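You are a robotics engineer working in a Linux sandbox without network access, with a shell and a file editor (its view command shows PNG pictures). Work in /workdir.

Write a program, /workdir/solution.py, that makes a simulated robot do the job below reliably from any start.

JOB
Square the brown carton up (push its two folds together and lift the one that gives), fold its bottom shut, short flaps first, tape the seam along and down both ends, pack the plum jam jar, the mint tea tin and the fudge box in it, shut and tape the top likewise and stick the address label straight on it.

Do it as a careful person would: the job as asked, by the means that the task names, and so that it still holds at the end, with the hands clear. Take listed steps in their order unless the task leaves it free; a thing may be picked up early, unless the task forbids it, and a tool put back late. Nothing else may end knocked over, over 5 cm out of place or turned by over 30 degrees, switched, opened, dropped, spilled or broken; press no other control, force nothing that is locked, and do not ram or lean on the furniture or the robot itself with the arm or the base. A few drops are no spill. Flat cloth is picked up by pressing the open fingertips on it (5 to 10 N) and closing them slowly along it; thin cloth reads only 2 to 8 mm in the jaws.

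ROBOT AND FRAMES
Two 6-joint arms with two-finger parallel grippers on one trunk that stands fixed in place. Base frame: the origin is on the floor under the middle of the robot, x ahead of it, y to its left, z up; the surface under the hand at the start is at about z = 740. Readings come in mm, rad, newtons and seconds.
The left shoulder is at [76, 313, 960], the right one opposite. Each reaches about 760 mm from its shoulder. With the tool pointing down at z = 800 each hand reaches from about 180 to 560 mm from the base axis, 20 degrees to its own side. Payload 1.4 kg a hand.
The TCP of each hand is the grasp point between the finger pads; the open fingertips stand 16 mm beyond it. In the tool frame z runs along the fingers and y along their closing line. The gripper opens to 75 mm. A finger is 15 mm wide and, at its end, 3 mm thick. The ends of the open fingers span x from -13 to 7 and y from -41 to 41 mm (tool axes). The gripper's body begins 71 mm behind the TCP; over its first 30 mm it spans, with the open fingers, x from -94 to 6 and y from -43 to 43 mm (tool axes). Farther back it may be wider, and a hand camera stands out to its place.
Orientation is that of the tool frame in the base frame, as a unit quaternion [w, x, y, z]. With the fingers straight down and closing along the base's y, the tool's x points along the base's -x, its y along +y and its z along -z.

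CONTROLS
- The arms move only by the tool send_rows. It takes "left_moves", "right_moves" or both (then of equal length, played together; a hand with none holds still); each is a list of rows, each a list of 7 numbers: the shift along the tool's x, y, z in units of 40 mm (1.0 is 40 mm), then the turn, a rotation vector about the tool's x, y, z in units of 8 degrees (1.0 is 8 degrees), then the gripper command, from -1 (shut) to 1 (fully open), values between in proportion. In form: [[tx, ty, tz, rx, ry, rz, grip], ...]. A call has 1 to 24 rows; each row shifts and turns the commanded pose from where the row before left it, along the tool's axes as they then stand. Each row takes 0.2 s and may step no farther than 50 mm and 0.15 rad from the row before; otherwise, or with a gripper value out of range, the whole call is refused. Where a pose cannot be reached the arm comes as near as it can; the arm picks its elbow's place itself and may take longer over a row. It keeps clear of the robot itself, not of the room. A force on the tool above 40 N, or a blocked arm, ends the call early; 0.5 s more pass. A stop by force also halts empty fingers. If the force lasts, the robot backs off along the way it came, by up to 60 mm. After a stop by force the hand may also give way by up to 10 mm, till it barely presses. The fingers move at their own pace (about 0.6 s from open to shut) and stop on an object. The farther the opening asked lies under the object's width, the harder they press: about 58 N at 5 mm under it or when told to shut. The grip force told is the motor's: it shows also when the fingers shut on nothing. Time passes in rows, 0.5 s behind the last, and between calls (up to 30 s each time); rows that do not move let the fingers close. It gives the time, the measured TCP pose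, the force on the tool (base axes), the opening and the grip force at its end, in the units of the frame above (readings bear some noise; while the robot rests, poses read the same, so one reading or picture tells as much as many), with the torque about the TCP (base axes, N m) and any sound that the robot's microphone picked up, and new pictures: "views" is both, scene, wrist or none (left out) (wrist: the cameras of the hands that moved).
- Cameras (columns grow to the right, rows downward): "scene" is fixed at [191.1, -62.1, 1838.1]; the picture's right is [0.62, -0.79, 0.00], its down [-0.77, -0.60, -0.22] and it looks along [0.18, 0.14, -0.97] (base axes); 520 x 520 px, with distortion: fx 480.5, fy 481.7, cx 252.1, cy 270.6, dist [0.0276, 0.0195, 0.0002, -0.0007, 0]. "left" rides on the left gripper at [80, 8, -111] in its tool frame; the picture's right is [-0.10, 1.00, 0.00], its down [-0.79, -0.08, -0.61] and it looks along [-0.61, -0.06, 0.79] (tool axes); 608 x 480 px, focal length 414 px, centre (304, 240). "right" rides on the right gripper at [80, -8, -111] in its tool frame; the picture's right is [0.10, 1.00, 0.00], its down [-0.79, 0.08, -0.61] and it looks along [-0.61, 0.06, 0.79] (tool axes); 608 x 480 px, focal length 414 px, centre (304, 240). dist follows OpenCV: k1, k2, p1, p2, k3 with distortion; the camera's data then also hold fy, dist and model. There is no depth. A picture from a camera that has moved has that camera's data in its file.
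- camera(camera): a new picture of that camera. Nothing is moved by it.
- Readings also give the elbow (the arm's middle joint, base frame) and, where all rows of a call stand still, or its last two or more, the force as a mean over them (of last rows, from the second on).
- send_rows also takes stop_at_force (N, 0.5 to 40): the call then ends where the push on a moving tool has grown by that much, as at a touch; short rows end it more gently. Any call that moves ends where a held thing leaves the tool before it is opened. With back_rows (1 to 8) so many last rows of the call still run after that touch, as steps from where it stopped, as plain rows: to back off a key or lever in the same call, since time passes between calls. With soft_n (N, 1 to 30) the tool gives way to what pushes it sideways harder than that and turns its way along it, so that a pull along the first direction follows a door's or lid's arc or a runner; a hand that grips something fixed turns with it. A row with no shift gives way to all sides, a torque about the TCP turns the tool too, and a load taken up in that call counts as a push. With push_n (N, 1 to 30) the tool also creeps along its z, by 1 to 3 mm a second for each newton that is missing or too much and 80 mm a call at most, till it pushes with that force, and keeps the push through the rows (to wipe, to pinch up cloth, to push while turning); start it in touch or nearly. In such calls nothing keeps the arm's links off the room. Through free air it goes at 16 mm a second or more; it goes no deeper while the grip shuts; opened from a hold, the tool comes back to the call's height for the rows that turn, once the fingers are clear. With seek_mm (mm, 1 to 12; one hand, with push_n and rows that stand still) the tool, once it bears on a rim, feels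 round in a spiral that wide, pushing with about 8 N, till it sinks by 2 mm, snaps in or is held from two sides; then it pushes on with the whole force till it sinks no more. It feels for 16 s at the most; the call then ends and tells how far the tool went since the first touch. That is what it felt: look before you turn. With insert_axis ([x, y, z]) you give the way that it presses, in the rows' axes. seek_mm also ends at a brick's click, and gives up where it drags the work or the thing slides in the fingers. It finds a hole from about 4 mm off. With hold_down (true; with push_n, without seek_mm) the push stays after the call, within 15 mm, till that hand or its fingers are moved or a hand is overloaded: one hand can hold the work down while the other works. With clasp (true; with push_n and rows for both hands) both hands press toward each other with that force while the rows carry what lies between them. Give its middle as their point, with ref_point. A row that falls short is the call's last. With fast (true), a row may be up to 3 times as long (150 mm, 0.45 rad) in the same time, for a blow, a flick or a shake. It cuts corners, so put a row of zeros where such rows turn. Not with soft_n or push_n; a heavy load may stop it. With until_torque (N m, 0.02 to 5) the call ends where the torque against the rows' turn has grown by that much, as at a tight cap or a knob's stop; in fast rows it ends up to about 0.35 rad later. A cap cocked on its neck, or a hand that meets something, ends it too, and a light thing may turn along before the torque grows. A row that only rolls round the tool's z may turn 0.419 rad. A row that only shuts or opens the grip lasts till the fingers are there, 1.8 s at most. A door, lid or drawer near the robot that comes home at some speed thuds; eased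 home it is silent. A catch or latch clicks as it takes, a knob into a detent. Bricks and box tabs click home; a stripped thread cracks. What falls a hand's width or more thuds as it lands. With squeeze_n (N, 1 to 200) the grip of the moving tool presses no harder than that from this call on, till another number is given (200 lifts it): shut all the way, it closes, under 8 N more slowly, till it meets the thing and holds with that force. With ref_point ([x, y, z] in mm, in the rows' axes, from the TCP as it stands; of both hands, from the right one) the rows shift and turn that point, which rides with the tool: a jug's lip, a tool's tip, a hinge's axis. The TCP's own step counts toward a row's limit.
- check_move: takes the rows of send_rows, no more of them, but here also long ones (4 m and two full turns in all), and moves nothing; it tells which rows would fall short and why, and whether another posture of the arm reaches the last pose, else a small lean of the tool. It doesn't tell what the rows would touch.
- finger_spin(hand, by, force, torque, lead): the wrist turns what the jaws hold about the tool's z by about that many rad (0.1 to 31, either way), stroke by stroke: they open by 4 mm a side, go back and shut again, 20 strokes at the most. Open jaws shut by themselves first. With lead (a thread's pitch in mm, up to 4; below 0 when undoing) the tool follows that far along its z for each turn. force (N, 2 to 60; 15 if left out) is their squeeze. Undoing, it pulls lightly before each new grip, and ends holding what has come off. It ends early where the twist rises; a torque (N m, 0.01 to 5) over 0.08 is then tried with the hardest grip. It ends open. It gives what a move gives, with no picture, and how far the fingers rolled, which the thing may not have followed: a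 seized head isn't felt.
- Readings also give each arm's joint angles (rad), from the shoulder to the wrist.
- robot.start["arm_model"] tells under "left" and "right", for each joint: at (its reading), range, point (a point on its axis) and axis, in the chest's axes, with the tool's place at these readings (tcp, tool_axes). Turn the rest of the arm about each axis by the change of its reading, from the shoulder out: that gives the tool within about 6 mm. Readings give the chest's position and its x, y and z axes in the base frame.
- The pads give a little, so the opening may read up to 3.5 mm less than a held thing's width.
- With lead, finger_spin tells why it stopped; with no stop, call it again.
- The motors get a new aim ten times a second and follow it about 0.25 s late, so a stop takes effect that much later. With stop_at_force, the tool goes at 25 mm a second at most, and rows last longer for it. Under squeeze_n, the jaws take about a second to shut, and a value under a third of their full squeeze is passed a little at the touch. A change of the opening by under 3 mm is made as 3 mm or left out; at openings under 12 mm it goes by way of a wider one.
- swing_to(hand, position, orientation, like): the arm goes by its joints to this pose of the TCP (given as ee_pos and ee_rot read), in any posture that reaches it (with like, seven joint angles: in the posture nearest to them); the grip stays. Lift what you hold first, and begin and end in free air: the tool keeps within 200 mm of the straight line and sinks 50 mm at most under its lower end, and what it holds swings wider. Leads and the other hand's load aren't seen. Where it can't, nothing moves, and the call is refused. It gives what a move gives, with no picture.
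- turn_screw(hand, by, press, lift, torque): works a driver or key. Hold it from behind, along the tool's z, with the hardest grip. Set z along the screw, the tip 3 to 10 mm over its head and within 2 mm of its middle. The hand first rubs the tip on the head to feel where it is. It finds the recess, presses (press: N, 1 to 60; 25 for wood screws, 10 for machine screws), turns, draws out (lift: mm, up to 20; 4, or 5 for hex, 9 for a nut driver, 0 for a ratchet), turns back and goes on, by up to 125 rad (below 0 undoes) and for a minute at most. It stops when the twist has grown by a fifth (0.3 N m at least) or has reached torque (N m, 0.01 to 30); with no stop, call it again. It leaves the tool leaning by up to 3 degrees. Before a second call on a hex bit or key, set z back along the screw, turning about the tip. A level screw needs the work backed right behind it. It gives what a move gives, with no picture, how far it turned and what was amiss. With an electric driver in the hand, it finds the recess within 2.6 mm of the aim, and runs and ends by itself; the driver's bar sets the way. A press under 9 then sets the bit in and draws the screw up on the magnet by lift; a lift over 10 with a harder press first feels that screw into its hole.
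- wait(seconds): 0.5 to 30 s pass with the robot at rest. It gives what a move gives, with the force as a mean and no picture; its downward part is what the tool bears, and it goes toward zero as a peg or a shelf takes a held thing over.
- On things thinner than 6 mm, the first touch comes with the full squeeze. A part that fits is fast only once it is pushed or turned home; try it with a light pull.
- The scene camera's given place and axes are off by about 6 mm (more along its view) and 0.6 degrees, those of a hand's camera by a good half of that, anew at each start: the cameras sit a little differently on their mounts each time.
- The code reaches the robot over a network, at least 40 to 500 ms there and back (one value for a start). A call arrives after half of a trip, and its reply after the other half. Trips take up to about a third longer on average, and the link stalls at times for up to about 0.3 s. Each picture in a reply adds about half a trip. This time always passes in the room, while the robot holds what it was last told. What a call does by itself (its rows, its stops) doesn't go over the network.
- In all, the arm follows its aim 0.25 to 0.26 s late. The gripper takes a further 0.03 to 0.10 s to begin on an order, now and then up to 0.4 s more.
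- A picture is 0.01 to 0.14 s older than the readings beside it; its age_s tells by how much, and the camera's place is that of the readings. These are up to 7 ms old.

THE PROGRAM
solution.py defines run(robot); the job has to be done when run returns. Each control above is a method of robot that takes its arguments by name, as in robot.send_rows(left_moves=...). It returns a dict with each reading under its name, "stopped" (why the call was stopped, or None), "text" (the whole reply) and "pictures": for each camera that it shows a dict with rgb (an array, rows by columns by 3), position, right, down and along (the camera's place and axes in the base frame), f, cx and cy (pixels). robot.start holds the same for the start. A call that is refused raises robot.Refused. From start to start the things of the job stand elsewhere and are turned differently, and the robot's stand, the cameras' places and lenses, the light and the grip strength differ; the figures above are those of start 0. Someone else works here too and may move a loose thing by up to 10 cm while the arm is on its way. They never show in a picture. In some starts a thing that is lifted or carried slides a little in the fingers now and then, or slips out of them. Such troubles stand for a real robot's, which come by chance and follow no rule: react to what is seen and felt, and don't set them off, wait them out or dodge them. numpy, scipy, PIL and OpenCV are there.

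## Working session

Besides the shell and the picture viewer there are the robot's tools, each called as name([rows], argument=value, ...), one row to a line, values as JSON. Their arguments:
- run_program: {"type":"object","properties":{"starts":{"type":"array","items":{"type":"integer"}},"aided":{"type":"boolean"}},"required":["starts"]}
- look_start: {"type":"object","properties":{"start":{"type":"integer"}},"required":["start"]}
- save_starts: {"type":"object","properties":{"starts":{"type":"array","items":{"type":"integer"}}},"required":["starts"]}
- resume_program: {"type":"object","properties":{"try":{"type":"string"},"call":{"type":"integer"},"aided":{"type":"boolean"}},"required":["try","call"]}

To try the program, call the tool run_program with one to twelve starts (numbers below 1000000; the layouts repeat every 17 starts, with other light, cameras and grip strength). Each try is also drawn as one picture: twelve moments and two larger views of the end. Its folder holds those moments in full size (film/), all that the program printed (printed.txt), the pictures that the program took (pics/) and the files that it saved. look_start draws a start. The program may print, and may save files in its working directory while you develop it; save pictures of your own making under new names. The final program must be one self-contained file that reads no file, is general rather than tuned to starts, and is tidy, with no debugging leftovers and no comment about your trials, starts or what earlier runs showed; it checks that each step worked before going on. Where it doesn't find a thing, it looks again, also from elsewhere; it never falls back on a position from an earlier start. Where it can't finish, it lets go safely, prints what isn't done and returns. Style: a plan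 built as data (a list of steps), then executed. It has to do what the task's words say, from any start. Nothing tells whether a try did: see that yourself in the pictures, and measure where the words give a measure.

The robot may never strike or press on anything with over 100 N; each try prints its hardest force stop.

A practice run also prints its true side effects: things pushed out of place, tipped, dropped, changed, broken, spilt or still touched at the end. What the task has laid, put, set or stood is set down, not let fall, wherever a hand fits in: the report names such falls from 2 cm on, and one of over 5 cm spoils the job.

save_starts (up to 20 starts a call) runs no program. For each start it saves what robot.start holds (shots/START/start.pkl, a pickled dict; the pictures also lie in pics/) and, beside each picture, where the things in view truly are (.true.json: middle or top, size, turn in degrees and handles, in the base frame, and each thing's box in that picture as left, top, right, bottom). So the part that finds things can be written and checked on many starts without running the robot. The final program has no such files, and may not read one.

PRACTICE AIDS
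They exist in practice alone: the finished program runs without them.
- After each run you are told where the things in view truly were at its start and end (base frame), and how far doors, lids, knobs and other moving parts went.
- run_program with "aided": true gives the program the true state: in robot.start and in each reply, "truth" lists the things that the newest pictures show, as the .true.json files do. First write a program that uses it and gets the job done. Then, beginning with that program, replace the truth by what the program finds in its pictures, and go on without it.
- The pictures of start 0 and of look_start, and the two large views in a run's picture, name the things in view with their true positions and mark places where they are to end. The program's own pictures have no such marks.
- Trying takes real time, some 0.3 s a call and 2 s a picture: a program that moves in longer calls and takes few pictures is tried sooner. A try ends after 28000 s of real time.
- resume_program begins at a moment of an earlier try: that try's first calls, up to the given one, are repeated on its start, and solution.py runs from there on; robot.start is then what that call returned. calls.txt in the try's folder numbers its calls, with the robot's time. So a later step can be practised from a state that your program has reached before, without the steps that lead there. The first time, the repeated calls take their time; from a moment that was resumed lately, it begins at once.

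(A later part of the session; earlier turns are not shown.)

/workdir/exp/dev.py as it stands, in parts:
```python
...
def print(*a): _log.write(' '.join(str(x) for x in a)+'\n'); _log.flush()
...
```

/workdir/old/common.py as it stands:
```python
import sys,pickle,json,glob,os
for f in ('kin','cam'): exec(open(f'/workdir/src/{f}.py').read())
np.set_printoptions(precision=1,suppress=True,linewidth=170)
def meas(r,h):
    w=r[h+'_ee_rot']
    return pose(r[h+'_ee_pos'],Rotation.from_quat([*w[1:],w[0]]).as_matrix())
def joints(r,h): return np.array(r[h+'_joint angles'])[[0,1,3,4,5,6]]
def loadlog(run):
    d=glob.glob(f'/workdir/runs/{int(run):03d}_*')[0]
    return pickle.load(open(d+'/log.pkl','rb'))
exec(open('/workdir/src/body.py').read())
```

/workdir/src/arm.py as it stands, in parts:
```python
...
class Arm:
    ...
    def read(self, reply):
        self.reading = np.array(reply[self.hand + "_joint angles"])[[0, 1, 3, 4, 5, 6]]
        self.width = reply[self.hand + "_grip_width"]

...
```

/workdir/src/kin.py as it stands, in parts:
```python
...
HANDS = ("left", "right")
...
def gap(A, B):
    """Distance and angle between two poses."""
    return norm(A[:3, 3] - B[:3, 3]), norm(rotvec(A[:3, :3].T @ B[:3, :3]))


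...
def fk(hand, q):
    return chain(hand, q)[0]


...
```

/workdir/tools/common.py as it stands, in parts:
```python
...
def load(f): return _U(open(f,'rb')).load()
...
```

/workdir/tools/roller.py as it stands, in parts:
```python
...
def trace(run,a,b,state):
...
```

```bash
cd /workdir && cat src/tape.py src/gun.py; cat exp/dev.py; cat tools/t tools/b
```

```text
# ---------------------------------------------------------------- taping

# The roller's way: along the seam, over it, the handle's slope, and the push along the seam and upward.
# It goes round the corners through the air, where under pressure the soft arm would throw it off;
# the strip breaks if more than 30 mm round a corner are left out.
LEAD_IN = np.array([(-181, -44, 78, 0, 0), (-163, -44, 78, 0, 0)])
UP_FIRST_END = np.array([(-151, -44, 78, 0, 0), (-136, -44, 78, 0, 0), (-128, -43, 78, 6.7, 0), (-128, -14, 78, 6.7, 0.7),
                         (-136, -10, 78, 0.3, 0.5)])
ONTO_TOP = np.array([(-138, 15, 78, 0, 0.5), (-108, 15, 78, 0.7, 0.3), (-106, 11, 78, 1, 0), (-104, 11, 78, 1.2, -6.2),
                     (-64, 11, 78, 1, -6.2)])
ALONG_TOP = np.array([(5, 11, 60, 0.8, -6), (70, 12, 42, 0.8, -6)])
OFF_TOP = np.array([(86, 12, 34, 0.8, -5), (107, 12, 34, 0.6, -3), (108, 14, 34, 0.5, 0), (135, 16, 34, 0.5, 0),
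                    (135, -11, 34, 0, -0.7)])
ONTO_LAST_END = np.array([(135, -11, 34, 0, -0.7), (122, -11, 34, 0, -0.7), (122, -13, 34, -5.6, -1.2)])
DOWN_LAST_END = np.array([(122, -46, 34, -5.6, -1.8)])
PRESSED_ROLLER, CORNER_LEVEL = 10.0, -14.0
CUT = np.array([(122, -49, 46, -5.6, -1.5), (122, -51, 60, -5.6, -1.5), (125, -51, 60, 0, -0.5), (145, -48, 60, 0, 0)])


def seam_of(carton):
    """The frame on the shut flaps whose x runs along the seam, the way the tape is drawn: towards the robot."""
    T = carton.T @ pose((HALF_DEPTH[0] + BOARD) * Z)
    return T if T[:2, 0] @ (T[:2, 3] - arm_base("right")[:2] * (1, 0.5)) < 0 else T @ turned(rz(180))


def gun_way(job, seam, keys):
    """The right hand's poses for a stretch of the roller's way, and the aims that give its push."""
    poses = gun_at(seam, *keys.T[:3]) @ inv(job.gun_in_hand)
    pushes = keys[:, 3:] @ seam[:3, (0, 2)].T
    return poses, loaded("right", poses, pushes, apply(job.gun_in_hand, ROLLER))


def gun_bulk(job, seam, *stretches):
    poses = np.vstack(gun_way(job, seam, np.vstack(stretches)))
    return body("right", ik("right", poses), 22, placed(job.gun_in_hand, GUN_BALLS)).reshape(-1, 4)


def plan_hold_shut(job, carton):
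    """The left hand's way down onto both long flaps, a fingertip on each."""
    seam = seam_of(carton)
    along, lean, tilt, side = grid(range(30, 81, 10), range(-40, 61, 10), (-8, 0, 8), (0, 180))
    R = seam[:3, :3] @ rx(tilt) @ ry(lean) @ rz(side) @ FINGERS_DOWN
    gap_middle = np.mean([apply(inv(seam) @ F, FLAP * Z)[1] for F in carton.frames()[[4, 6]]]) * seam[:3, 1]
    paths = shifted(touch_at(apply(seam, along[:, None] * X), Z, R)[:, None], np.outer((110, 62, 0), Z) + np.outer((1, 1, 0), gap_middle))
    cost = abs(tilt) / 16 + np.maximum(give("left", paths[:, 2], Z) - 4, 0) / 3 + along / 150
    return job.best("left", paths, 66, cost, want=25, other=gun_bulk(job, seam, UP_FIRST_END[:3:2], ONTO_TOP[::4]), but=("carton",),
                    push=np.outer((0, 0, 1), -3 * seam[:3, 0] - 13 * Z))


def plan_steadying(job, carton):
    """The left hand's way down onto the taped top, behind the gun."""
    seam = seam_of(carton)
    along, n = grid(range(-80, 21, 20), np.flatnonzero(LEAN <= 60))
    R = ATTITUDES[n.astype(int)]
    paths = shifted(touch_at(apply(seam, along[:, None] * X), Z, R)[:, None], np.outer((45, 0), Z))
    cost = np.maximum(give("left", paths[:, 1], Z) - 5, 0) / 2 + along / 300 + 0.3
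    return job.best("left", paths, 0, cost, want=25, also=[folded(carton, {0: 90, 2: 90}).shapes()] * 2, but=("carton",),
                    other=gun_bulk(job, seam, ALONG_TOP[1:], OFF_TOP[3:4], DOWN_LAST_END, CUT[1:2]), push=np.outer((0, 1), 1.5 * seam[:3, 0] - 13 * Z))


def plan_gun_run(job, carton):
    if margin(ik("right", gun_way(job, seam_of(carton), LEAD_IN)[0])).min() < 0:
        raise Failed("the far end is out of the gun's reach")
    poses, aims = gun_way(job, seam_of(carton), np.vstack([UP_FIRST_END, ONTO_TOP, ALONG_TOP, OFF_TOP, ONTO_LAST_END[1:], DOWN_LAST_END, CUT]))
    job.best("right", poses[None], 22, want=25, but=("arm", "carton", "gun"), load=placed(job.gun_in_hand, GUN_BALLS))
    job.best("right", aims[None], 22, but=("arm", *job.things), want=1e-3, load=NOTHING)


def plan_taping(job, carton):
    plan_gun_run(job, carton)
    return plan_hold_shut(job, carton), plan_steadying(job, carton)


def tape_seam(job):
    """Run the gun up one end, along the seam and down the other end, while the left hand holds the carton."""
    seam = seam_of(job.carton)
    far, near = gun_way(job, seam, LEAD_IN)[0]
    job.travel("right", far)
    job.ease(right=near)
    job.arms["right"].weigh()
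    see_gun_in_hand(job)
    hold, steady = plan_taping(job, job.carton)

    def roll(keys, higher=0.0):
        job.sounds = []
        job.move(step=7, turn=4, hold=1, right=gun_way(job, shifted(seam, higher * Z), keys)[1])
        return job.sounds[:]

    def roller():
        return apply(inv(seam) @ job.arms["right"].pose @ job.gun_in_hand, ROLLER)

    def brace(T, push):
        job.move(step=6, left=loaded("left", T, push * seam[:3, 0] - 13 * Z))

    job.travel("left", hold[0], 72)
    job.ease(left=hold[1])
    job.move(step=7, hold=1, opening=30, ramp=True, left=loaded("left", hold[2], -2 * seam[:3, 0] - 12 * Z))
    job.ease(right=gun_way(job, seam, UP_FIRST_END)[0][0])
    held = job.arms["left"].pose
    brace(held, -3)
    sounds = [roll(UP_FIRST_END[:-1])]
    if "rip" not in sounds[0]:
        roll(UP_FIRST_END[-3::-1])
        job.move(step=10, left=[held, hold[0]])
        raise Failed("the tape does not take")
    sounds[0] += roll(UP_FIRST_END[-2:], np.clip(CORNER_LEVEL - roller()[2], 0, 15))
    brace(held, 0)
    sounds.append(roll(ONTO_TOP))
    job.move(step=10, left=shifted(held, 50 * Z))
    job.expect(folded(job.carton, dict.fromkeys(range(4), 90)))
    job.park("left")
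    sounds.append(roll(ALONG_TOP))
    higher = np.clip(roller()[2] - PRESSED_ROLLER, -8, 8)
    job.travel("left", steady[0], 0)
    job.move(step=8, left=steady[1])
    brace(steady[1], 1.5)
    sounds.append(roll(OFF_TOP, higher))
    lower = np.clip(roller()[2] - higher - CORNER_LEVEL, 0, 9)
    sounds[3] += roll(ONTO_LAST_END, higher - lower)
    sounds.append(roll(DOWN_LAST_END, higher - lower / 2))
    if roller()[2] - higher > -30:  # it has caught on the wall's rim
        sounds[4] += roll(np.vstack([DOWN_LAST_END * (1, 0.8, 1, 0.3, 1), DOWN_LAST_END]), higher)
    roll(CUT, higher)
    job.move(step=10, left=[loaded("left", steady[1], -3 * Z), steady[0]])
    if any("snap" in heard for heard in sounds) or not all("rip" in sounds[k] for k in (0, 2, 4)):
        raise Failed("the strip did not run in one piece")
    job.strip_laid = True

# ---------------------------------------------------------------- the tape gun

# The gun's frame: origin in the handle's middle, x towards the roll, y to its upper side, z up as it lies.
ROLL, ROLLER = vec(130, 25, 0), vec(235, -34, 0)
GUN_LEVEL = TABLE + 29
GUN_WEIGHT, GUN_MIDDLE = 4.0, vec(110, 0, -5)
GUN_BALLS = np.array([(x, 0, 0, 14) for x in range(-48, 60, 20)]
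                     + [(*(ROLL + p), 15) for z in (-14, 14) for p in circle(40, z, 10)]
                     + [(*(ROLLER + (x, y, z)), 12) for x, y in ((0, 0), (-10, 14), (-37, 8), (-65, 10)) for z in (-17, 17)])
TAPING_GRASP = pose((38, 0, -6), down(0, 10, 180))
GUN_GRIPPED = 33 * X
GUN_AS_TAKEN = inv(TAPING_GRASP) @ pose((5, 0, 4.5))  # the pads draw the handle in a little


def lying_gun(place):
    return flat(*place, GUN_LEVEL)


def pick_and_place(starts, ends, lift):
    """Hand poses for moving a thing: before the grasp, at it, lifted, over the goal, at it, and withdrawn."""
    return np.stack([starts @ pose(-60 * Z), starts, shifted(starts, lift * Z), shifted(ends, lift * Z), ends,
                     ends @ pose(-60 * Z)], -3)


def plan_gun_shift(job, start, goal):
    A, B = lying_gun(start), lying_gun(goal)
    room = clearance(np.array([placed(blend(A, B, s), GUN_BALLS) for s in np.linspace(0, 1, 6)]), job.shapes(("gun", "table")))
    if room[1:].min() < min(room[0], 12) or room[-1] < 12:
        raise Failed("no room for the tape gun")
    job.need_table(*apply(B, [ROLL + 30 * X, ROLL - 50 * Y, ROLL - 50 * X, ROLLER]))
    lean, tilt = grid(range(-20, 51, 10), (0, 3, 6))
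    spots = np.outer(np.minimum(1.2 * lean - 2, 22), X) - 4 * Z  # upright fingers have to keep farther from the roll
    grasps, cost = np.r_[pose(spots, rx(tilt) @ down(0, lean)), [TAPING_GRASP]], np.r_[np.maximum(20 - lean, 0) / 40 + tilt / 6, 1.5]
    return job.best("right", pick_and_place(A @ grasps, B @ grasps, 14), 55, cost, but=("gun", "arm"), touching=("table",))


def plan_gun_grasp(job, place):
    T = lying_gun(place) @ TAPING_GRASP
    return job.best("right", np.array([[T @ pose(-60 * Z), T, shifted(T, 110 * Z)]]), 55, but=("gun", "arm"), touching=("table",))


def gun_spots(home):
    """Places near the gun's own where it may be taken the other way round, as taping needs."""
    spots = home + grid(range(-60, 141, 20), range(-120, 61, 20), range(20, 91, 10)).T
    reach = margin(ik("right", lying_gun(spots.T) @ TAPING_GRASP))
    return spots[np.argsort(norm((spots - home) * (1, 1, 2)) / 400 - np.minimum(reach, 0.3) / 0.15)][:300]


def plan_gun_way(job, start, goals, purpose):
    """The places by which the gun gets to a goal that serves the purpose; it may have to be grasped anew on the way."""
    def plan(*way):
        for here, there in zip((start, *way), way):
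            plan_gun_shift(job, here, there)
        purpose(job, way[-1])
        return way

    with contextlib.suppress(Failed):
        return job.best_of(plan, goals[:, None], 6)
    goal = job.best_place(goals, lambda goal: (purpose(job, goal), plan_gun_shift(job, goal, goal)), 3)
    stops = start + nearest(grid(range(-200, 201, 40), range(-200, 201, 40), range(-90, 91, 30)).T, wrap(goal - start, vec(9e3, 9e3, 360)) / 2)
    return job.best_of(plan, ((stop, goal) for stop in stops[:300]), 4)


def take_handle(job, above, T):
    if job.gun_home is None:
        job.gun_home = job.places["gun"]
    job.ease(right=T)
    job.grasp("right", 15, 27, "gun", above)
    job.arms["right"].weight = GUN_WEIGHT, apply(inv(T) @ lying_gun(job.places["gun"]), GUN_MIDDLE)


def leave_handle(job, T, place):
    job.move(step=8, hold=1, right=T)
    job.release("right", 55, T @ pose(-60 * Z))
    job.put("gun", place)


def shift_gun(job, goal):
    path = approach(job, "right", "gun", 55, lambda: plan_gun_shift(job, job.places["gun"], goal))
    take_handle(job, *path[:2])
    job.move(step=12, turn=5, right=path[2:4])
    leave_handle(job, path[4], goal)


def put_gun_back(job):
    def near_home(job, place):
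        job.worth -= norm(place - job.gun_home) / 30

    find(job, "gun")
    if not gun_is_home(job):
        homes = nearest(job.gun_home + grid((0, 12, 22, -12), (0, -12, -22, 12), (0,)).T, job.gun_home)
        for place in plan_gun_way(job, job.places["gun"], homes, near_home):
            shift_gun(job, place)


def gun_is_home(job):
    off = inv(lying_gun(job.gun_home)) @ lying_gun(job.places["gun"])
    return abs(bearing(off[:, 0])) < 15 and max(norm(apply(off, p) - p) for p in (0 * X, GUN_MIDDLE)) < 38


def take_gun(job):
    find(job, "gun")
    if not can(plan_gun_grasp, job, job.places["gun"]):
        spots = gun_spots(job.places["gun"] if job.gun_home is None else job.gun_home)
        for place in plan_gun_way(job, job.places["gun"], spots, plan_gun_grasp):
            shift_gun(job, place)
    path = approach(job, "right", "gun", 55, lambda: plan_gun_grasp(job, job.places["gun"]))
    take_handle(job, *path[:2])
    job.gun_in_hand = GUN_AS_TAKEN
    job.arms["right"].load = placed(job.gun_in_hand, GUN_BALLS)
    job.move(step=15, hold=1, right=path[2])
    job.arms["right"].weigh()


def put_gun_down(job):
    T = lying_gun(job.places["gun"]) @ pose(4.5 * Z) @ inv(job.gun_in_hand)
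    job.travel("right", shifted(T, 70 * Z))
    job.ease(right=shifted(T, 12 * Z))
    leave_handle(job, T, job.places["gun"])
    job.gun_in_hand = GUN_AS_TAKEN


def gun_at(seam, x, z, steep):
    """The gun with its roller at x along the seam and z over it, and its handle raised by steep."""
    R = ry(-np.asarray(steep, float)) @ np.column_stack([-X, Z, Y])
    return seam @ pose(np.stack(np.broadcast_arrays(x, 0, z), -1) - R @ ROLLER, R)

# ================================================================ development only
import pickle, json, os, time, traceback
np.set_printoptions(precision=1,suppress=True,linewidth=170)
_log=open('out.txt','w')
def print(*a): _log.write(' '.join(str(x) for x in a)+'\n'); _log.flush()
RESUME=None
_tr=open('trace.txt','w')
class Spy:
    def __init__(s,robot,n): s.robot=robot; s.start=robot.start; s.n=n; s.log=[]; s.Refused=robot.Refused; s.last=robot.start
    def __getattr__(s,name):
        def f(**kw):
            r=getattr(s.robot,name)(**kw); s.n+=1; s.last=r
            s.log.append(dict(n=s.n,name=name,r={k:v for k,v in r.items() if k!='pictures'}))
            if 'left_joint angles' in r and s.job:
                import sys; fr=sys._getframe(1)
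                while fr.f_code.co_name in('call','move','grip','grasp','ease','<dictcomp>'): fr=fr.f_back
                o=f'{s.n} {fr.f_code.co_name}:{fr.f_lineno} t{r["time_s"]:.0f}'
                for h,a in s.job.arms.items():
                    a.read(r)
                    if h+'_moves' in kw or kw.get('hand')==h or name=='wait': o+=f' {h[0]} {apply(a.pose,TOE)} F{a.effort(TOE)} w{a.width:.0f}'
                s.log[-1]['order']={h:(ik(h,a.command),a.heading.copy(),ik(h,a.aim)-a.offset) for h,a in s.job.arms.items()}
                _tr.write(' '.join(o.split())+'\n'); _tr.flush()
            if r.get('stopped'): print('  STOP',s.n,r['stopped'][:150])
            for l in r.get('text','').split('\n')[1:]:
                if ':' not in l[:50] and l.strip() or 'sound' in l or 'heard' in l and not re.fullmatch('heard: (rip,? ?)+',l.strip()): print('  NOTE',s.n,l[:150])
            return r
        return f
class _P(pickle.Pickler):
    def reducer_override(s,o):
        if isinstance(o,type) and globals().get(o.__name__) is o and o.__module__==Spy.__module__: return (_cls,(o.__name__,))
        return NotImplemented
    def persistent_id(s,o): return '_cls' if o is _cls else None
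def _cls(n): return globals()[n]
class _U(pickle.Unpickler):
    def persistent_load(s,p): return _cls
def mark(job,name):
    d=dict(job.__dict__); d.pop('robot'); d.pop('left',0); d.pop('kinds',0); d['views']=d['views'] if name=='1' else []; d['_base']=dict(BASE_SHIFT)
    with open(f'state_{name}.pkl','wb') as f: _P(f).dump((job.robot.n,d))
    print('== mark',name,'call',job.robot.n,'t',[e['r']['time_s'] for e in [{'r':{'time_s':0}}]+job.robot.log if 'time_s' in e['r']][-1],'real %.0f'%(time.time()-_t0))
def _rundir(run):
    import glob
    n,_,s=str(run).partition('_')
    return glob.glob(f'/workdir/runs/{int(n):03d}_'+(f'start{s}' if s else '*'))[0]
def load_state(run,name):
    return _U(open(_rundir(run)+f'/state_{name}.pkl','rb')).load()
def call_time(run,name):
    return float(re.search(r'== mark %s call \d+ t (\S+)'%name,open(_rundir(run)+'/out.txt').read())[1])
_t0=time.time()
def show(job,*hs):
    for h in hs or HANDS:
        a=job.arms[h]; print('  ',job.robot.n,h[0],'tip',a.tip,'e',a.pose[:3,3]-a.aim[:3,3],rotvec(a.pose[:3,:3]@a.aim[:3,:3].T),'F',a.effort(),'w',a.width)
def truth(job,cam='scene'):
    return {t['name']:t for t in job.call('camera',camera=cam).get('truth',[])}
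def angles(t):
    o=[]
    for n,e in t.items():
        if n=='brown carton': o.append('C%s y%s t%s'%([int(x) for x in e['centre']],e['yaw'],e['tilt']))
        elif n.startswith('brown carton') and 'now' in e and (abs(e['now'])>3 or 'wall' in n) and n[13:]!='back wall': o.append(''.join(w[0] for w in n.split()[2:])+'=%d'%e['now'])
    print('     A',' '.join(sorted(o)))
def run(robot):
    job=JOB(robot); job.robot=Spy(robot,0); job.robot.job=job
    if RESUME:
        job.robot.n,d=load_state(*min(RESUME,key=lambda r:abs(call_time(*r)-robot.start['time_s']))); job.__dict__.update(d); job.tray_home=d.get('tray_home'); BASE_SHIFT.update(d['_base'])
        for n,g in getattr(job,"goods",{}).items(): g.nudge=0; g.way=[k for k in goods_to_pack() if k.name==n][0].way
    try: main(job)
    except Exception: print(traceback.format_exc()[-900:])
    finally: pickle.dump(job.robot.log,open('log.pkl','wb'))
JOB=Body
def step(f,job,*a):
    try: return f(job,*a)
    except Failed as e:
        if not globals().get('DRY'): raise
        print('# dry',f.__name__,e)
#!/bin/bash
# troubles of a run, short
cd /workdir; for d in runs/$(printf %03d $1)_*${2:-}; do echo "## ${d#*start} (L$((${d#*start}%17))) $(tail -1 $d/out.txt | cut -c1-70)"; awk '/^-- /{s=$2} /trouble|Error|STOP|NOTE|does not show/{l=$0; sub(/trouble as I [^:]*:/,"",l); sub(/stopped in row/,"",l); l=substr(l,1,95); if(l!=p && l!~/held thing left/ || s>17 && s!=22 && l!=p) print s":"l; p=l}' $d/out.txt | tr -s ' '; done
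#!/bin/bash
cd /workdir; cat $(cat src/ORDER) exp/dev.py exp/aid.py $1 > solution.py; python3 - <<'P'
g={'__name__':'sol'}; import os; s=open('solution.py').read(); os.makedirs('/tmp/dry',exist_ok=True); os.chdir('/tmp/dry'); exec(compile(s,'solution.py','exec'),g)
for r in g['RESUME'] or (): print('resume',os.path.basename(g['_rundir'](r[0])),'call',g['load_state'](*r)[0],g['call_time'](*r))
P
python3 tools/undef.py solution.py
python3 - <<'P'
import ast,collections
t=ast.parse(''.join(open('/workdir/'+f).read() for f in open('/workdir/src/ORDER').read().split())); c=collections.Counter()
for n in t.body:
    if isinstance(n,(ast.FunctionDef,ast.ClassDef)): c[n.name]+=1
    elif isinstance(n,ast.Assign): c.update(x.id for g in n.targets for x in ast.walk(g) if isinstance(x,ast.Name) and isinstance(x.ctx,ast.Store))
u=collections.Counter(x.id for x in ast.walk(t) if isinstance(x,ast.Name) and isinstance(x.ctx,ast.Load))
d=[k for k,v in c.items() if v>1 and k not in('YAW','LEAN','TWIST')]; e=[k for k in c if not u[k] and k!='run']
if d or e: print('duplicates',d,'unused',e)
P
```

```bash
cd /workdir && sed -n 190,203p src/body.py; sed -n 1,92p src/arm.py; cat exp/aid.py
```

```text
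        if free(aim, meet[0]):
            halves = [[], []]
            for half, node in zip(halves, (grown[-1], meet)[::-1 if n % 2 else 1]):
                while node:
                    half.append(node[0])
                    node = node[1]
            path = halves[0][::-1] + halves[1]
    if not path:
        raise Blocked("no free way for the arm")
    short = [path[0]]
    while len(path) > 1:
        path = path[next((k for k in range(len(path) - 1, 1, -1) if free(path[0], path[k])), 1):]
        short.append(path[0])
    return short

# ---------------------------------------------------------------- moving the arms

FRICTION_LAG = np.radians([0.25, 0.55, 0.54, 0.45, 0.42, 0.32])
ROWS_PER_CALL = 24
CAMERA_PLACE = vec(80, 0, -111)
SIGHT_ANGLE = 21.0
PARKED = vec(-0.52, -0.6, 2.0, 1.15, 0.87, -1.5)


class Arm:
    """One arm. Its aim and pose are true ones; its command is in terms of the motors' readings."""

    def __init__(self, hand, reply):
        self.hand = hand
        self.offset = np.zeros(6)
        self.mount = np.eye(4)
        self.trim = np.zeros(6)
        self.opening = OPEN
        self.unload()
        self.read(reply)
        self.halt()

    def unload(self):
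        self.holds, self.load, self.weight = None, NOTHING, (0.0, np.zeros(3))

    def read(self, reply):
        self.reading = np.array(reply[self.hand + "_joint angles"])[[0, 1, 3, 4, 5, 6]]
        self.width = reply[self.hand + "_grip_width"]

    def halt(self):
        """After a stop the command is about where the arm stands."""
        self.command, self.aim, self.unsure = fk(self.hand, self.reading), self.pose, True
        self.heading = np.zeros(6)

    def recalibrate(self, offset, mount, shift):
        aim, command = ik(self.hand, self.aim) - self.offset, ik(self.hand, self.command)
        self.offset, self.mount, BASE_SHIFT[self.hand] = offset, mount, shift
        self.aim, self.command = fk(self.hand, aim + offset), fk(self.hand, command)

    @property
    def q(self):
        return self.reading + self.offset

    @property
    def pose(self):
        return fk(self.hand, self.q)

    @property
    def tip(self):
        return apply(self.pose, TIP)

    def balls(self):
        return body(self.hand, self.q, self.width, self.load)

    def effort(self, point=TIP):
        """The force that the arm exerts at a point of the tool, from how far it trails its aim."""
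        arms = np.array([torques(self.hand, self.q, f, apply(self.pose, point)) for f in np.eye(3)]).T
        weight = 1 / (STIFFNESS * FRICTION_LAG)
        lag = ik(self.hand, self.aim) - self.q
        return np.linalg.lstsq(arms * weight[:, None], lag * STIFFNESS * weight, rcond=None)[0]

    def weigh(self):
        weight, middle = self.weight
        self.weight = weight + np.clip(self.effort(middle)[2], -weight / 2, weight / 2), middle

    def learn(self, share):
        """In free air, take a share of what the joints fall short into the coming commands."""
        short = ik(self.hand, self.aim) - self.q
        if np.abs(short).max() < 0.06:
            self.trim = np.clip(self.trim + share * short, -0.06, 0.06)

    def rows(self, aims, openings):
        """The rows that lead through the aims, leaning against the joints' friction."""
        rows, self.trail = [], []
        for T, self.opening in zip(aims, openings):
            q = ik(self.hand, T)
            self.heading = np.clip(self.heading + (q - ik(self.hand, self.aim)) / 0.0015, -1, 1)
            sag = torques(self.hand, q, self.weight[0] * Z, apply(T, self.weight[1])) / STIFFNESS
            order = q - self.offset + self.heading * FRICTION_LAG + self.trim + sag
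            command = fk(self.hand, np.clip(order, LOW + 0.01, HIGH - 0.01))
            command = blend(self.command, command, 1 / max(*(gap(self.command, command) / vec(49, 8.5)), 1))
            D = inv(self.command) @ command
            rows.append([*(D[:3, 3] / 40).tolist(), *(rotvec(D[:3, :3]) / 8).tolist(), 2 * self.opening / OPEN - 1])
            self.command, self.aim = command, T
            self.trail.append((command, T))
        return rows

    def fall_short(self, row):
        """A row that is out of reach is the last one played."""
        (self.command, self.aim), self.unsure = self.trail[row - 1], True


# ---- truth stand-ins and data collection
DRY_=lambda: globals().get('DRY')
def all_truth(job):
    t={x['name']:x for x in job.robot.start.get('truth',[])}
    for e in job.robot.log:
        for x in e['r'].get('truth',[]): t[x['name']]=x
    return t
def recent_truth(job,n):
    return {x['name']:x for e in job.robot.log[-n:] for x in e['r'].get('truth',[])}
def true_carton(t,old=None):
    W=['front','right','back','left']; fl=np.zeros(8) if old is None else old[1].copy(); sh=2.0 if old is None else old[0]; A=[];B=[]
    for n,e in t.items():
        w=n.split()[2:]
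        if not n.startswith('brown carton') or 'now' not in e: continue
        if w[1]=='wall': sh=180-e['now'] if w[0]=='back' else e['now']
        else: fl[W.index(w[0])+4*(w[1]=='top')]=e['now']
    S=Carton(np.eye(4),sh,fl).shapes()
    for n,e in t.items():
        w=n.split()[2:]
        if not n.startswith('brown carton') or w==['inside']: continue
        k=0 if not w else W.index(w[0])+{'wall':0,'bottom':4,'top':8}[w[1]]
        A.append(S[k].T[:3,3]); B.append(e['centre'])
        if 'axis' in e and k>3: A.append(Carton(np.eye(4),sh,fl).frames()[k,:3,3]); B.append(e['pivot'])
    A,B=np.array(A),np.array(B,float); R=Rotation.align_vectors(B-B.mean(0),A-A.mean(0))[0].as_matrix()
    return pose(B.mean(0)-R@A.mean(0),R),sh,fl
def carton_of(job,t):
    T,sh,fl=true_carton(t,getattr(job,'_tc',None)); job._tc=(sh,fl)
    V=[Carton(T,sh,fl),Carton(T@turned(rx(180)),180-sh,fl[[6,5,4,7,2,1,0,3]])]
    V+=[Carton(c.T@turned(rz(180)),c.shear,c.flaps[[2,3,0,1,6,7,4,5]]) for c in V]
    return min(V,key=lambda c:gap(c.T,job.carton.T)[1])
def cstr(c): return ' '.join(f"at {c.T[:3,3].round()} x{(c.T[:3,0]*100).round()} z{(c.T[:3,2]*100).round()} sh{c.shear:.0f} fl{c.flaps.astype(int)}".replace('.','').split())
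def peek(job,cams=('scene',),say=True):
    t={}
    for c in cams: t.update(truth(job,c))
    c=carton_of(job,t)
    if say: print('  ',job.robot.n,cstr(c))
    return c
def keep(job,kind,**d):
    os.makedirs('data',exist_ok=True)
    with open(f'data/{job.robot.n:04d}_{kind}.pkl','wb') as f: _P(f).dump(dict(d,step=getattr(job,'_what',''),things=job.things,places=dict(job.places),poses={h:a.pose for h,a in job.arms.items()}))
def true_places(t):
    P={n:vec(*t[n]['centre'][:2],t[n]['yaw']) for n in (FUDGE,JAR,TIN) if n in t}
    if 'gift tray' in t: P['tray']=vec(*t['gift tray']['centre'][:2],t['gift tray']['yaw'])
    if 'address label' in t: e=t['address label']; P['feeder']=vec(*apply(flat(*e['centre'][:2],e['yaw']+90),-57*X)[:2],e['yaw']+90)
    if 'blue tape gun' in t: e=t['blue tape gun']; P['gun']=vec(*e['handles'][0][:2],e['yaw'])
    return P
def miss(job,name):
    p=true_places(all_truth(job)).get(name)
    if p is None or name not in job.places: return ''
    e=job.places[name]-p; e[2]=wrap(e[2],180)*(name not in(JAR,TIN)); return e
def _logged(f):
    def g(job,*a,**k):
        r=f(job,*a,**k); name=[x for x in a if isinstance(x,str) and x in KINDS][0]
        if f.__name__=='locate' and len(a[1])<5: keep(job,'locate',views=a[1],name=name,truth=all_truth(job),ok=r,centre=a[2])
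        e=miss(job,name)
        if not r or len(e) and abs(e).max()>4: print('    ',job.robot.n,f.__name__,name,r,job.places.get(name),'err',e)
        return r
    return g
locate,see_near=_logged(locate),_logged(see_near)
_look=Body.look
def look(job,camera):
    v=_look(job,camera); job.robot.views=job.robot.__dict__.get('views',[])[-4:]+[v]; return v
Body.look=look
_see_carton,_see_gun,_see_goods,_shows=see_carton,see_gun_in_hand,see_goods_in_hand,tape_shows
def see_carton(job):
    if job.seen is job.carton and job.seen_at==job.moves: return
    e,n0,before=job.carton,job.robot.n,job.seen
    try: _see_carton(job)
    except Failed: keep(job,'lost',views=job.robot.views,expected=e,seen=before,truth=recent_truth(job,job.robot.n-n0)); raise
    t=recent_truth(job,job.robot.n-n0); c=job.carton; o=''; true=None
    try:
        true=carton_of(job,t); d=(c.T[:3,3]-true.T[:3,3]); o=' | err %.0f %.0f° sh%.0f fl%s'%(norm(d),gap(c.T,true.T)[1],c.shear-true.shear,(c.flaps-true.flaps)[:4].astype(int))
        if norm(d)<3.5 and gap(c.T,true.T)[1]<2 and abs(c.shear-true.shear)<4 and abs(c.flaps-true.flaps)[:4].max()<6: o=''
    except Exception: pass
    keep(job,'carton',views=job.views,expected=e,seen=before,found=c,true=true,truth=t,holds=job.arms['right'].holds)
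    print('    ',job.robot.n,' '.join(f"{c.T[:3,3].round()} y{wrap(bearing(c.T[:,1])-90,180):.0f} sh{c.shear:.0f} {c.flaps[:4].astype(int)}{o}".replace('.','').split()))
    for n,g in job.goods.items():
        if g.packed and n in t and n in job._what: print('      ',n,apply(inv(c.T),t[n]['centre']),'tilt',t[n].get('tilt'))
def tape_shows(job):
    r=_shows(job)
    if not r: print('     tape does not show')
    return r
def see_gun_in_hand(job):
    T=job.arms['right'].pose; n0=job.robot.n; _see_gun(job); G=T@job.gun_in_hand; t=recent_truth(job,job.robot.n-n0).get('blue tape gun')
    keep(job,'gunheld',views=job.robot.views[-3:],G=G,T=T,truth=t,carton=job.carton)
    if t:
        h,c=apply(inv(G),t['handles'][0][:3]),apply(inv(G),t['centre'])-(93.5,16,0); print('     gun',apply(inv(GUN_AS_TAKEN)@job.gun_in_hand,ROLLER)-ROLLER,'err',c+(c-h)*1.4)
def see_goods_in_hand(job,hand,goods):
    T=job.arms[hand].pose; n0=job.robot.n; F0=T@inv(goods.grasp); _see_goods(job,hand,goods); F=T@inv(goods.grasp); t=recent_truth(job,job.robot.n-n0).get(goods.name)
    keep(job,'goodsheld',views=job.robot.views[-2:],name=goods.name,F=F0,found=F,T=T,truth=t,carton=job.carton); m=goods.size[2]/2*Z
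    if t: print('     held',apply(inv(F0)@F,m)-m,'err',apply(inv(F),t['centre'])-m,'tilt',t.get('tilt'),round(np.degrees(np.arccos(F[2,2]))),'w',job.arms[hand].width)
_feel=Body.feel_down
def feel_down(job,**p):
    r=_feel(job,**p); print('     felt',*[round(apply(T,TOE)[2]-TABLE,1) for T in r.values()]); return r
Body.feel_down=feel_down
_peel=lay_label
def lay_label(job):
    print('     hold',job.label_hold); _peel(job)
_works=works
def works(job,step):
    n=[k for k,p in enumerate(PLAN) if p is step][0]
    if step.look and step.look.__name__=='see_carton': step=step._replace(look=see_carton)
    job._what=step.what; n0=job.robot.n; print(f'-- {n} {step.what}')
    ok=_works(job,step)
    if ok:
        job._next=n+1
        if n==1: keep(job,'survey',points=job.points,truth=all_truth(job))
        if job.robot.n>n0: mark(job,str(n+1))
    return ok
def main(job):
    job.sounds=[]
    try: carry_out(job,PLAN[getattr(job,'_next',0):globals().get('LAST',99)]); print('DONE')
    except Failed as e: print('GAVE UP',e); leave_off(job); print('LEFT OFF',job.left[0].what,e)
JOB=Job
```

```bash
cd /workdir && tools/t 109; grep -n "^3[2-5][0-9] " runs/109_start251/trace.txt; tail -30 runs/109_start251/out.txt
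```

```text
## 232 (L11) LEFT OFF make room for the work no room or reach for the hands
2: no room or reach for the hands
## 234 (L13) DONE
14: NOTE 344 heard: snap
28: NOTE 725 heard: snap
28: the strip did not run in one piece
28: NOTE 797 heard: snap
## 249 (L11) DONE
14: NOTE 357 heard: snap
23: STOP 579 5 (left hand): the held thing left the tool; the commanded pose is now the measured
28: NOTE 703 heard: snap
## 251 (L13) 
14: STOP 342 20 (left hand): the arm was blocked (hand on something outside); the commanded pose
14: NOTE 343 heard: snap
14: 20 (left hand): the arm was blocked (hand on something outside); the commanded pose is now th
14:IndexError: too many indices for array: array is 1-dimensional, but 2 were indexed
229:321 follow:741 t765 l [ 307.8 349.4 1080.8] F[ 2. -0.3 -2.3] w0
230:322 follow:741 t770 l [ 385. -94.9 1031.4] F[ 0.3 0.1 -0.5] w72
231:323 tape_seam:1975 t771 l [ 386.5 -94.3 1006.4] F[ 0.2 -0.1 0.4] w72
232:324 tape_seam:1975 t772 l [388.6 -93.7 995.7] F[-0.1 0. -0.1] w72
233:325 tape_seam:1975 t774 l [389.4 -93.1 984.7] F[ 0.1 -0.3 -0.2] w72
234:326 tape_seam:1976 t779 l [386.7 -85.8 920.2] F[ 2.5 -1.7 -12.6] w30
235:327 tape_seam:1977 t780 r [ 591.9 -201. 1074.6] F[0. 0.1 0.3] w22
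236:328 tape_seam:1977 t781 r [ 588.1 -199. 1072.8] F[ 0.4 0.3 -0. ] w22
237:329 tape_seam:1977 t782 r [ 585.4 -196.5 1073.7] F[0.2 0.1 0.2] w22
238:330 brace:1972 t783 l [386.3 -86.3 920. ] F[ 2.2 -1.3 -12.9] w30
239:331 roll:1965 t788 r [ 564.5 -184. 1095.8] F[-11.5 2.1 -2. ] w22
240:332 roll:1965 t791 r [ 573.2 -187.7 1120.8] F[-0.8 -0. 0.2] w22
241:333 brace:1972 t793 l [384. -85.6 919.3] F[ 0.2 0.2 -13.2] w30
242:334 roll:1965 t798 r [ 515.4 -147.2 1129.2] F[-0.7 0.1 -6.7] w22
243:335 roll:1965 t799 r [ 509.7 -143.8 1128.7] F[-0.3 0.4 -7.1] w22
244:336 tape_seam:1988 t802 l [387.4 -86.4 969. ] F[-0.2 0.4 0.7] w29
245:337 follow:741 t806 l [ 307.2 347.2 1079.7] F[ 0.5 -0.2 -0.8] w0
246:338 roll:1965 t812 r [ 383.8 -57.4 1113. ] F[-4.6 -1.6 -5.9] w22
247:339 roll:1965 t815 r [ 310.8 -9. 1089.9] F[-2.4 1.8 -7.1] w22
248:340 follow:741 t820 l [ 488.1 -150.6 969.1] F[-0. -1.1 -1. ] w0
249:341 tape_seam:1994 t822 l [ 486. -152.8 923.1] F[ 0.3 -0.7 -0.4] w0
250:342 brace:1972 t827 l [ 480.7 -154.7 925.4] F[ -0.4 0.3 -14.7] w0
251:343 follow:741 t833 r [ 397.8 -277.6 1238.4] F[ 6.2 1. -4. ] w22
252:344 follow:741 t839 r [ 141.8 -701.3 989.1] F[-4. 0.9 -0.9] w22
253:345 follow:741 t843 r [-114.9 -596.8 797.4] F[-7.7 8.9 12.6] w22
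254:346 put_gun_down:1519 t845 r [-115.7 -597.5 772. ] F[-7.3 9.8 13.3] w22
255:347 put_gun_down:1519 t846 r [-113.8 -596.4 755.4] F[-7.5 10.1 14. ] w22
256:348 put_gun_down:1519 t847 r [-113.8 -597.6 753.7] F[-6.8 7.4 8.5] w22
257:349 leave_handle:1474 t848 r [-113.9 -597.4 752.3] F[-5.2 4.2 0.1] w22
258:350 release:678 t849 r [-113.4 -596.4 750.7] F[-5.5 4.1 0.6] w22
259:351 release:679 t851 r [-101.8 -586.7 754. ] F[-6.5 1.7 -2.7] w54
260:352 release:680 t852 r [-114.9 -580.9 780.5] F[-9.3 8.5 16.8] w55
261:353 swing:696 t853 r [-150.5 -588. 801.5] F[-1.3 1.3 3.2] w55
262:354 back_off:2846 t854 l [ 476.9 -151.3 960. ] F[ 0.3 -0.3 1.7] w0
263:355 follow:741 t859 l [ 304.8 346.5 1088.8] F[ 3.7 -1.4 -0.6] w0
264:356 swing:696 t860 l [ 307.2 348.1 1079.4] F[ 0.6 -0.3 0.2] w0
265:357 follow:741 t865 r [ 125.9 -569.8 948.9] F[ 0.5 -1.2 0.3] w0
266:358 follow:741 t871 r [ 263.6 -394.4 1052.6] F[ 0.1 -0.2 1.6] w0
267:359 follow:741 t873 r [ 271.8 -345.1 1074.8] F[-1. -0.2 3. ] w0
== mark 12 call 270 t 634.2 real 814
-- 12 fold the bottom's second long flap
     295 [ 453 -135 866] y-34 sh88 [ 46 84 51 105] | err 5 1° sh0 fl[-2 -4 -1 16]
== mark 13 call 295 t 701.6 real 899
-- 13 bring the bottom within the tape gun's reach
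-- 14 tape the bottom
     305 see_near gun True [-176.2 -567.   -52.1] err [-4.2  2.  -0.1]
     gun [0. 0. 0.] err [ 1.4 -0.7  0.2]
  STOP 342 stopped in row 20 (left hand): the arm was blocked (hand on something outside); the commanded pose is now the measured one
  NOTE 343 heard: snap
trouble as I tape the bottom: stopped in row 20 (left hand): the arm was blocked (hand on something outside); the commanded pose is now the measured one
     366 [ 453 -134 866] y-35 sh88 [89 90 89 89] | err 5 1° sh0 fl[0 0 0 0]
if step.look and all(attempt(job, "look at the work", step.look) for _ in range(2)):
                     ~~~^^^^^^^^^^^^^^^^^^^^^^^^^^^^^^^^^^^^^^^^^^^^^^^^^^^^^^^^^^^^^^^
  File "solution.py", line 3115, in <genexpr>
    if step.look and all(attempt(job, "look at the work", step.look) for _ in range(2)):
                         ~~~~~~~^^^^^^^^^^^^^^^^^^^^^^^^^^^^^^^^^^^^
  File "solution.py", line 3102, in attempt
    action(job)
    ~~~~~~^^^^^
  File "solution.py", line 2725, in see_tape
    if job.carton.flaps[:4].min() > 80 and not tape_shows(job):
                                               ~~~~~~~~~~^^^^^
  File "solution.py", line 3310, in tape_shows
    r=_shows(job)
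  File "solution.py", line 2719, in tape_shows
    less_blue = blues[:, 2:] - blues[:, :2] > 0.09
                ~~~~~^^^^^^^
IndexError: too many indices for array: array is 1-dimensional, but 2 were indexed
```

```bash
cd /workdir && cat tools/common.py | head -60; cat > /tmp/a.py <<'E'
exec(open('tools/common.py').read())
import glob,re
out=[]
for d in sorted(glob.glob('runs/10[4-9]_*')):
    try: L=pickle.load(open(d+'/log.pkl','rb'))
    except Exception as e: continue
    tr={int(l.split()[0]):l for l in open(d+'/trace.txt')}
    for e in L:
        if 'order' not in e: continue
        for h in HANDS:
            q=np.array(e['r'][h+'_joint angles'])[[0,1,3,4,5,6]]
            o=e['order'][h][0]
            g=gap(fk(h,q),fk(h,o))
            if g[0]>70 or e['r'].get('stopped') and 'blocked' in e['r']['stopped']: out.append((round(g[0]),round(g[1]),np.abs(q-o).max().round(2),d[5:],e['n'],h,tr[e['n']].split()[1],(e['r'].get('stopped') or '')[:60]))
for o in sorted(out)[-25:]: print(o)
print(len(out))
E
python3 /tmp/a.py
```

```text
import sys,pickle,json,glob,os,time
_src=''.join(open('/workdir/'+f).read() for f in open('/workdir/src/ORDER').read().split())
exec(_src)
np.set_printoptions(precision=1,suppress=True,linewidth=170)
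def meas(r,h):
    w=r[h+'_ee_rot']
    return pose(r[h+'_ee_pos'],Rotation.from_quat([*w[1:],w[0]]).as_matrix())
def joints(r,h): return np.array(r[h+'_joint angles'])[[0,1,3,4,5,6]]
def rundir(run):
    run=str(run); n,_,s=run.partition('_')
    return glob.glob(f'/workdir/runs/{int(n):03d}_'+(f'start{s}' if s else '*'))[0]
def loadlog(run): return pickle.load(open(rundir(run)+'/log.pkl','rb'))
def _cls(n): return globals()[n]
class _U(pickle.Unpickler):
    def persistent_load(s,p): return _cls
def load_state(run,name):
    d=_U(open(rundir(run)+f'/state_{name}.pkl','rb')).load()[1]
    BASE_SHIFT.update(d.get('_base',{h:np.zeros(3) for h in HANDS})); return d
def load(f): return _U(open(f,'rb')).load()
TRUTH=pickle.load(open('/workdir/tools/truth.pkl','rb'))
def offline(run,name):
    job=Job.__new__(Job); job.__dict__.update(dict(kinds=dict(KINDS),dropped=set()),**load_state(run,name)); job.worth=0; job.kinds=dict(KINDS)
    for g in goods_to_pack(): job.goods[g.name].way=g.way; job.goods[g.name].nudge=0
    return job
def pic_view(job,path):
    from PIL import Image
    j=json.load(open(path[:-4]+'.json')); j['rgb']=np.array(Image.open(path).convert('RGB')); v=View(j); h=path[:-4].split('_')[-1]; v.tint=job.tints[h]
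    if h=='scene': return v
    r=pickle.load(open('/workdir/shots/0/start.pkl','rb')); a=job.arms[h]; v.hand=h; v.held=inv(meas(r,h))@View(r['pictures'][h]).T
    v.reading=ik(h,shifted(v.T@inv(v.held),BASE_SHIFT[h])); v.T=fk(h,v.reading+a.offset)@v.held@a.mount; v.mask_jaws(OPEN)
    return v
def draw(im,v,segs,col=(255,0,0),S=1):
    for a,b in np.reshape(segs,(-1,2,3)):
        P=np.linspace(a,b,6); ok=apply(inv(v.T),P)[:,2]>20
        if ok.sum()>1: cv2.polylines(im,[(((v.project(P[ok])+.5)*S-.5)*16).astype(np.int32)],False,col,1,cv2.LINE_AA,4)
    return im
def box_edges(b):
    c=apply(b.T,grid((-1,1),(-1,1),(-1,1)).T*b.half)
    return np.array([(c[i],c[j]) for i in range(8) for j in range(i) if bin(i^j).count('1')==1])
def true_base(t):
    """place (x,y,yaw) of the flat carton's lower wall"""
    W={'brown carton':(0,0),'brown carton back wall':(0,-150),'brown carton left wall':(0,35),'brown carton right wall':(0,-185)}
    yaw=t['brown carton inside']['yaw']+90; n=[k for k in W if k in t][0]
    return vec(*(np.array(t[n]['centre'][:2])-rz(yaw)[:2,:2]@W[n]),yaw)
def survey85(s):
    d=load_state(f'85_{s}','survey')
    for v in d['views']+[d['scene']]:
        if v.hand and not hasattr(v,'held'): v.held=inv(fk(v.hand,v.reading))@v.told
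        v.mask=np.ones(v.rgb.shape[:2],np.uint8)
        if v.hand: v.mask_jaws(v.opening); v.mask_balls(v.covers[0].balls)
        else: v.mask_points(apply(CHEST.T,LATTICE*CHEST.half)); v.mask_balls(np.vstack(d['parked']))
    for h in ('left','right',None):
        W=[v for v in d['views']+[d['scene']] if v.hand==h]; t=table_tint(W)
        for v in W: v.tint=t
    return d
def true_places(t):
    P={n:vec(*t[n]['centre'][:2],t[n]['yaw']) for n in ('fudge box','plum jam jar','mint tea tin')}
    P['tray']=vec(*t['gift tray']['centre'][:2],t['gift tray']['yaw']); P['carton']=true_base(t)
    e=t['address label']; P['feeder']=vec(*apply(flat(*e['centre'][:2],e['yaw']+90),-57*X)[:2],e['yaw']+90)
    e=t['blue tape gun']; P['gun']=vec(*e['handles'][0][:2],e['yaw'])
(183, 36, np.float64(0.7), '106_start222', 393, 'right', 'press_flap:1743', '')
(183, 36, np.float64(0.72), '106_start222', 339, 'right', 'press_flap:1743', '')
(189, 36, np.float64(0.64), '106_start222', 394, 'right', 'press_flap:1743', '')
(191, 36, np.float64(0.9), '106_start222', 311, 'right', 'press_flap:1743', '')
(192, 36, np.float64(0.71), '106_start222', 340, 'right', 'press_flap:1743', '')
(192, 36, np.float64(0.9), '106_start222', 366, 'right', 'press_flap:1743', '')
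(193, 35, np.float64(0.62), '106_start222', 255, 'right', 'press_flap:1743', '')
(193, 35, np.float64(0.63), '106_start222', 283, 'right', 'press_flap:1743', '')
(194, 35, np.float64(0.66), '106_start222', 256, 'right', 'press_flap:1743', '')
(194, 36, np.float64(0.6), '106_start222', 395, 'right', 'press_flap:1743', '')
(195, 35, np.float64(0.66), '106_start222', 284, 'right', 'press_flap:1743', '')
(195, 36, np.float64(0.64), '106_start222', 420, 'right', 'press_flap:1743', '')
(195, 36, np.float64(0.7), '106_start222', 341, 'right', 'press_flap:1743', '')
(197, 36, np.float64(0.87), '106_start222', 312, 'right', 'press_flap:1743', '')
(198, 36, np.float64(0.67), '106_start222', 421, 'right', 'press_flap:1743', '')
(199, 36, np.float64(0.87), '106_start222', 367, 'right', 'press_flap:1743', '')
(202, 36, np.float64(0.64), '106_start222', 257, 'right', 'press_flap:1743', '')
(203, 36, np.float64(0.83), '106_start222', 368, 'right', 'press_flap:1743', '')
(203, 36, np.float64(0.85), '106_start222', 313, 'right', 'press_flap:1743', '')
(204, 35, np.float64(0.65), '106_start222', 285, 'right', 'press_flap:1743', '')
(205, 35, np.float64(0.62), '106_start222', 258, 'right', 'press_flap:1743', '')
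(207, 35, np.float64(0.64), '106_start222', 286, 'right', 'press_flap:1743', '')
(208, 36, np.float64(0.66), '106_start222', 422, 'right', 'press_flap:1743', '')
(211, 36, np.float64(0.65), '106_start222', 423, 'right', 'press_flap:1743', '')
(501, 33, np.float64(1.07), '105_start218', 912, 'left', 'travel:724', 'stopped in row 4 (left hand): the held thing left the tool; ')
731
```

```bash
cd /workdir && awk '$1>=700 && $1<=730' runs/109_start234/trace.txt; grep -n -A60 "^-- 28" runs/109_start234/out.txt | cut -c1-170
```

```text
700 tape_seam:1975 t1559 l [343.8 -93.7 923.9] F[ 0.1 -0.3 -0.2] w72
701 tape_seam:1975 t1560 l [342.8 -92.7 910.8] F[ 0.3 -0.3 -0.1] w72
702 tape_seam:1976 t1565 l [338.3 -86.6 847.4] F[ 2.7 -1.4 -12.9] w30
703 tape_seam:1977 t1566 r [ 559.8 -196.1 1001.9] F[ 0.1 -0. -0.2] w22
704 tape_seam:1977 t1567 r [ 557.1 -194.2 999.5] F[-0.3 -0.2 -0. ] w22
705 tape_seam:1977 t1568 r [ 554.1 -193.5 998.3] F[ 0.3 0.2 -0.6] w22
706 brace:1972 t1569 l [337.4 -85.7 846.4] F[ 2.2 -1.2 -12.9] w30
707 roll:1965 t1574 r [ 528.2 -179. 1022.6] F[-10.9 1.6 -2.5] w22
708 roll:1965 t1577 r [ 539.2 -184.6 1038.4] F[ 0. 0.3 -0. ] w22
709 brace:1972 t1578 l [334.6 -85.4 845.1] F[ -0.3 0.7 -12.8] w30
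710 roll:1965 t1584 r [ 481.9 -148.5 1054.8] F[-0.5 0.6 -7.4] w22
711 roll:1965 t1584 r [ 477. -145.1 1055.2] F[-1. 0.3 -7.3] w22
712 tape_seam:1988 t1588 l [337.2 -86.4 893.6] F[-0.4 0.6 1.1] w30
713 follow:741 t1592 l [ 311.7 351.3 1078.3] F[-1.9 -0.1 1. ] w0
714 roll:1965 t1597 r [ 346.2 -64.1 1039.8] F[-4.6 -1.2 -5.6] w22
715 roll:1965 t1600 r [ 271.8 -19.8 1016.1] F[ 0.6 4.3 -7.7] w22
716 follow:741 t1605 l [ 411.5 -134.6 898.9] F[-0.2 -0. -0.4] w0
717 tape_seam:1994 t1607 l [ 410.6 -132.7 851.2] F[ 0.1 -0.6 -0.5] w0
718 brace:1972 t1610 l [ 406.5 -131.7 845. ] F[ -1.7 1.7 -12.3] w0
719 roll:1965 t1616 r [199.9 23.1 978.7] F[ 1.5 2. -2.3] w22
720 roll:1965 t1618 r [208.9 21.6 984.2] F[ 9.8 1. -4.1] w22
721 roll:1965 t1620 r [208.5 29.6 978.8] F[ 9.1 1.1 -8.5] w22
722 roll:1965 t1622 r [208.2 30.7 976.6] F[ 7.4 -0.9 -8. ] w22
723 roll:1965 t1628 r [ 255.5 -3.4 1009.9] F[ 4.9 5.7 -3.8] w22
724 tape_seam:2003 t1631 l [ 413.5 -130. 888.8] F[-0.4 -1. -0.7] w0
725 follow:741 t1637 r [ 385.6 -445.1 1003.4] F[-0.4 0.3 -0.2] w22
726 follow:741 t1642 r [ -19.8 -668.5 862.8] F[-0.2 -0.4 -2.3] w22
727 follow:741 t1645 r [-149.2 -611.4 823.7] F[-0.6 0.3 -1.5] w22
728 put_gun_down:1519 t1647 r [-152.1 -609. 796.4] F[ 0.1 -0.3 -1.8] w22
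729 put_gun_down:1519 t1648 r [-152.6 -609.3 776.1] F[-0. 0.3 -0.2] w22
730 put_gun_down:1519 t1649 r [-154.1 -607.1 760.5] F[ 0.1 -0.6 -0.4] w22
95:-- 28 tape the top
96-     678 locate gun True [-178.5 -573.3  -51.3] err [-3.5 -4.3  1.7]
97-     681 see_near gun True [-180.8 -572.8  -52.2] err [-5.8 -3.8  0.8]
98-     gun [-3.9  0.  -6.9] err [ 6.7 -2.6  2.9]
99-  NOTE 725 heard: snap
100-trouble as I tape the top: the strip did not run in one piece
101-     746 [ 418 -136 794] y-32 sh91 [90 89 89 90] | err 4 0° sh1 fl[0 0 0 0]
102:-- 28 tape the top
103-     753 locate gun True [-173.5 -572.5  -55.2] err [-3.5 -4.5  0.8]
104-     756 see_near gun True [-175.9 -572.   -56.2] err [-5.9 -4.  -0.2]
105-     gun [-7.4  0.  -2.6] err [ 4.8 -0.3  4.5]
106-  NOTE 797 heard: snap
107-     804 [ 423 -139 794] y-32 sh92 [90 89 90 90] | err 4 0° sh2 fl[0 0 0 0]
108-== mark 29 call 804 t 1826.1 real 2602
109--- 29 lay the tape gun down
110-== mark 30 call 815 t 1850.3 real 2641
111--- 30 put the tape gun back
112-     821 locate gun True [-171.5 -583.6  -55. ] err [-3.5 -6.6  2. ]
113-     826 locate gun True [-170.2 -586.9  -55.5] err [-2.2 -9.9  1.5]
114-== mark 31 call 826 t 1865.8 real 2658
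115--- 31 stick the label on
116-     834 see_near feeder True [  20.8 -527.   -44.6] err [ 2.2 -7.3  0.4]
117-     hold (-90, 20, 0)
118-== mark 32 call 854 t 1929.5 real 2750
119--- 32 make way for the tray
120-     875 [ 361 -213 794] y-56 sh92 [90 89 90 90]
121--- 32 make way for the tray
122-     895 [ 349 -221 794] y-46 sh93 [90 89 90 90] | err 4 0° sh2 fl[0 0 0 0]
123--- 32 make way for the tray
124-     914 [ 340 -226 794] y-40 sh93 [90 89 90 89] | err 4 0° sh2 fl[0 0 0 0]
125--- 32 make way for the tray
126-     934 [ 334 -234 794] y-34 sh91 [90 90 90 89]
127--- 32 make way for the tray
128-     953 [ 334 -256 794] y-26 sh91 [90 89 89 89]
129--- 32 make way for the tray
130-     972 [ 336 -276 794] y-19 sh91 [90 89 90 89]
131-== mark 33 call 972 t 2207.1 real 3071
132--- 33 put the tray back
133-     975 see_near tray True [ 657.6 -328.4  -46. ] err [ 4.6 -4.4  0. ]
134-     felt 7.1
135-== mark 34 call 994 t 2248.3 real 3118
136--- 34 take the hands away
137-     1002 [ 321 -264 794] y-7 sh91 [90 89 90 89]
138-== mark 35 call 1002 t 2259.0 real 3132
139-DONE
```

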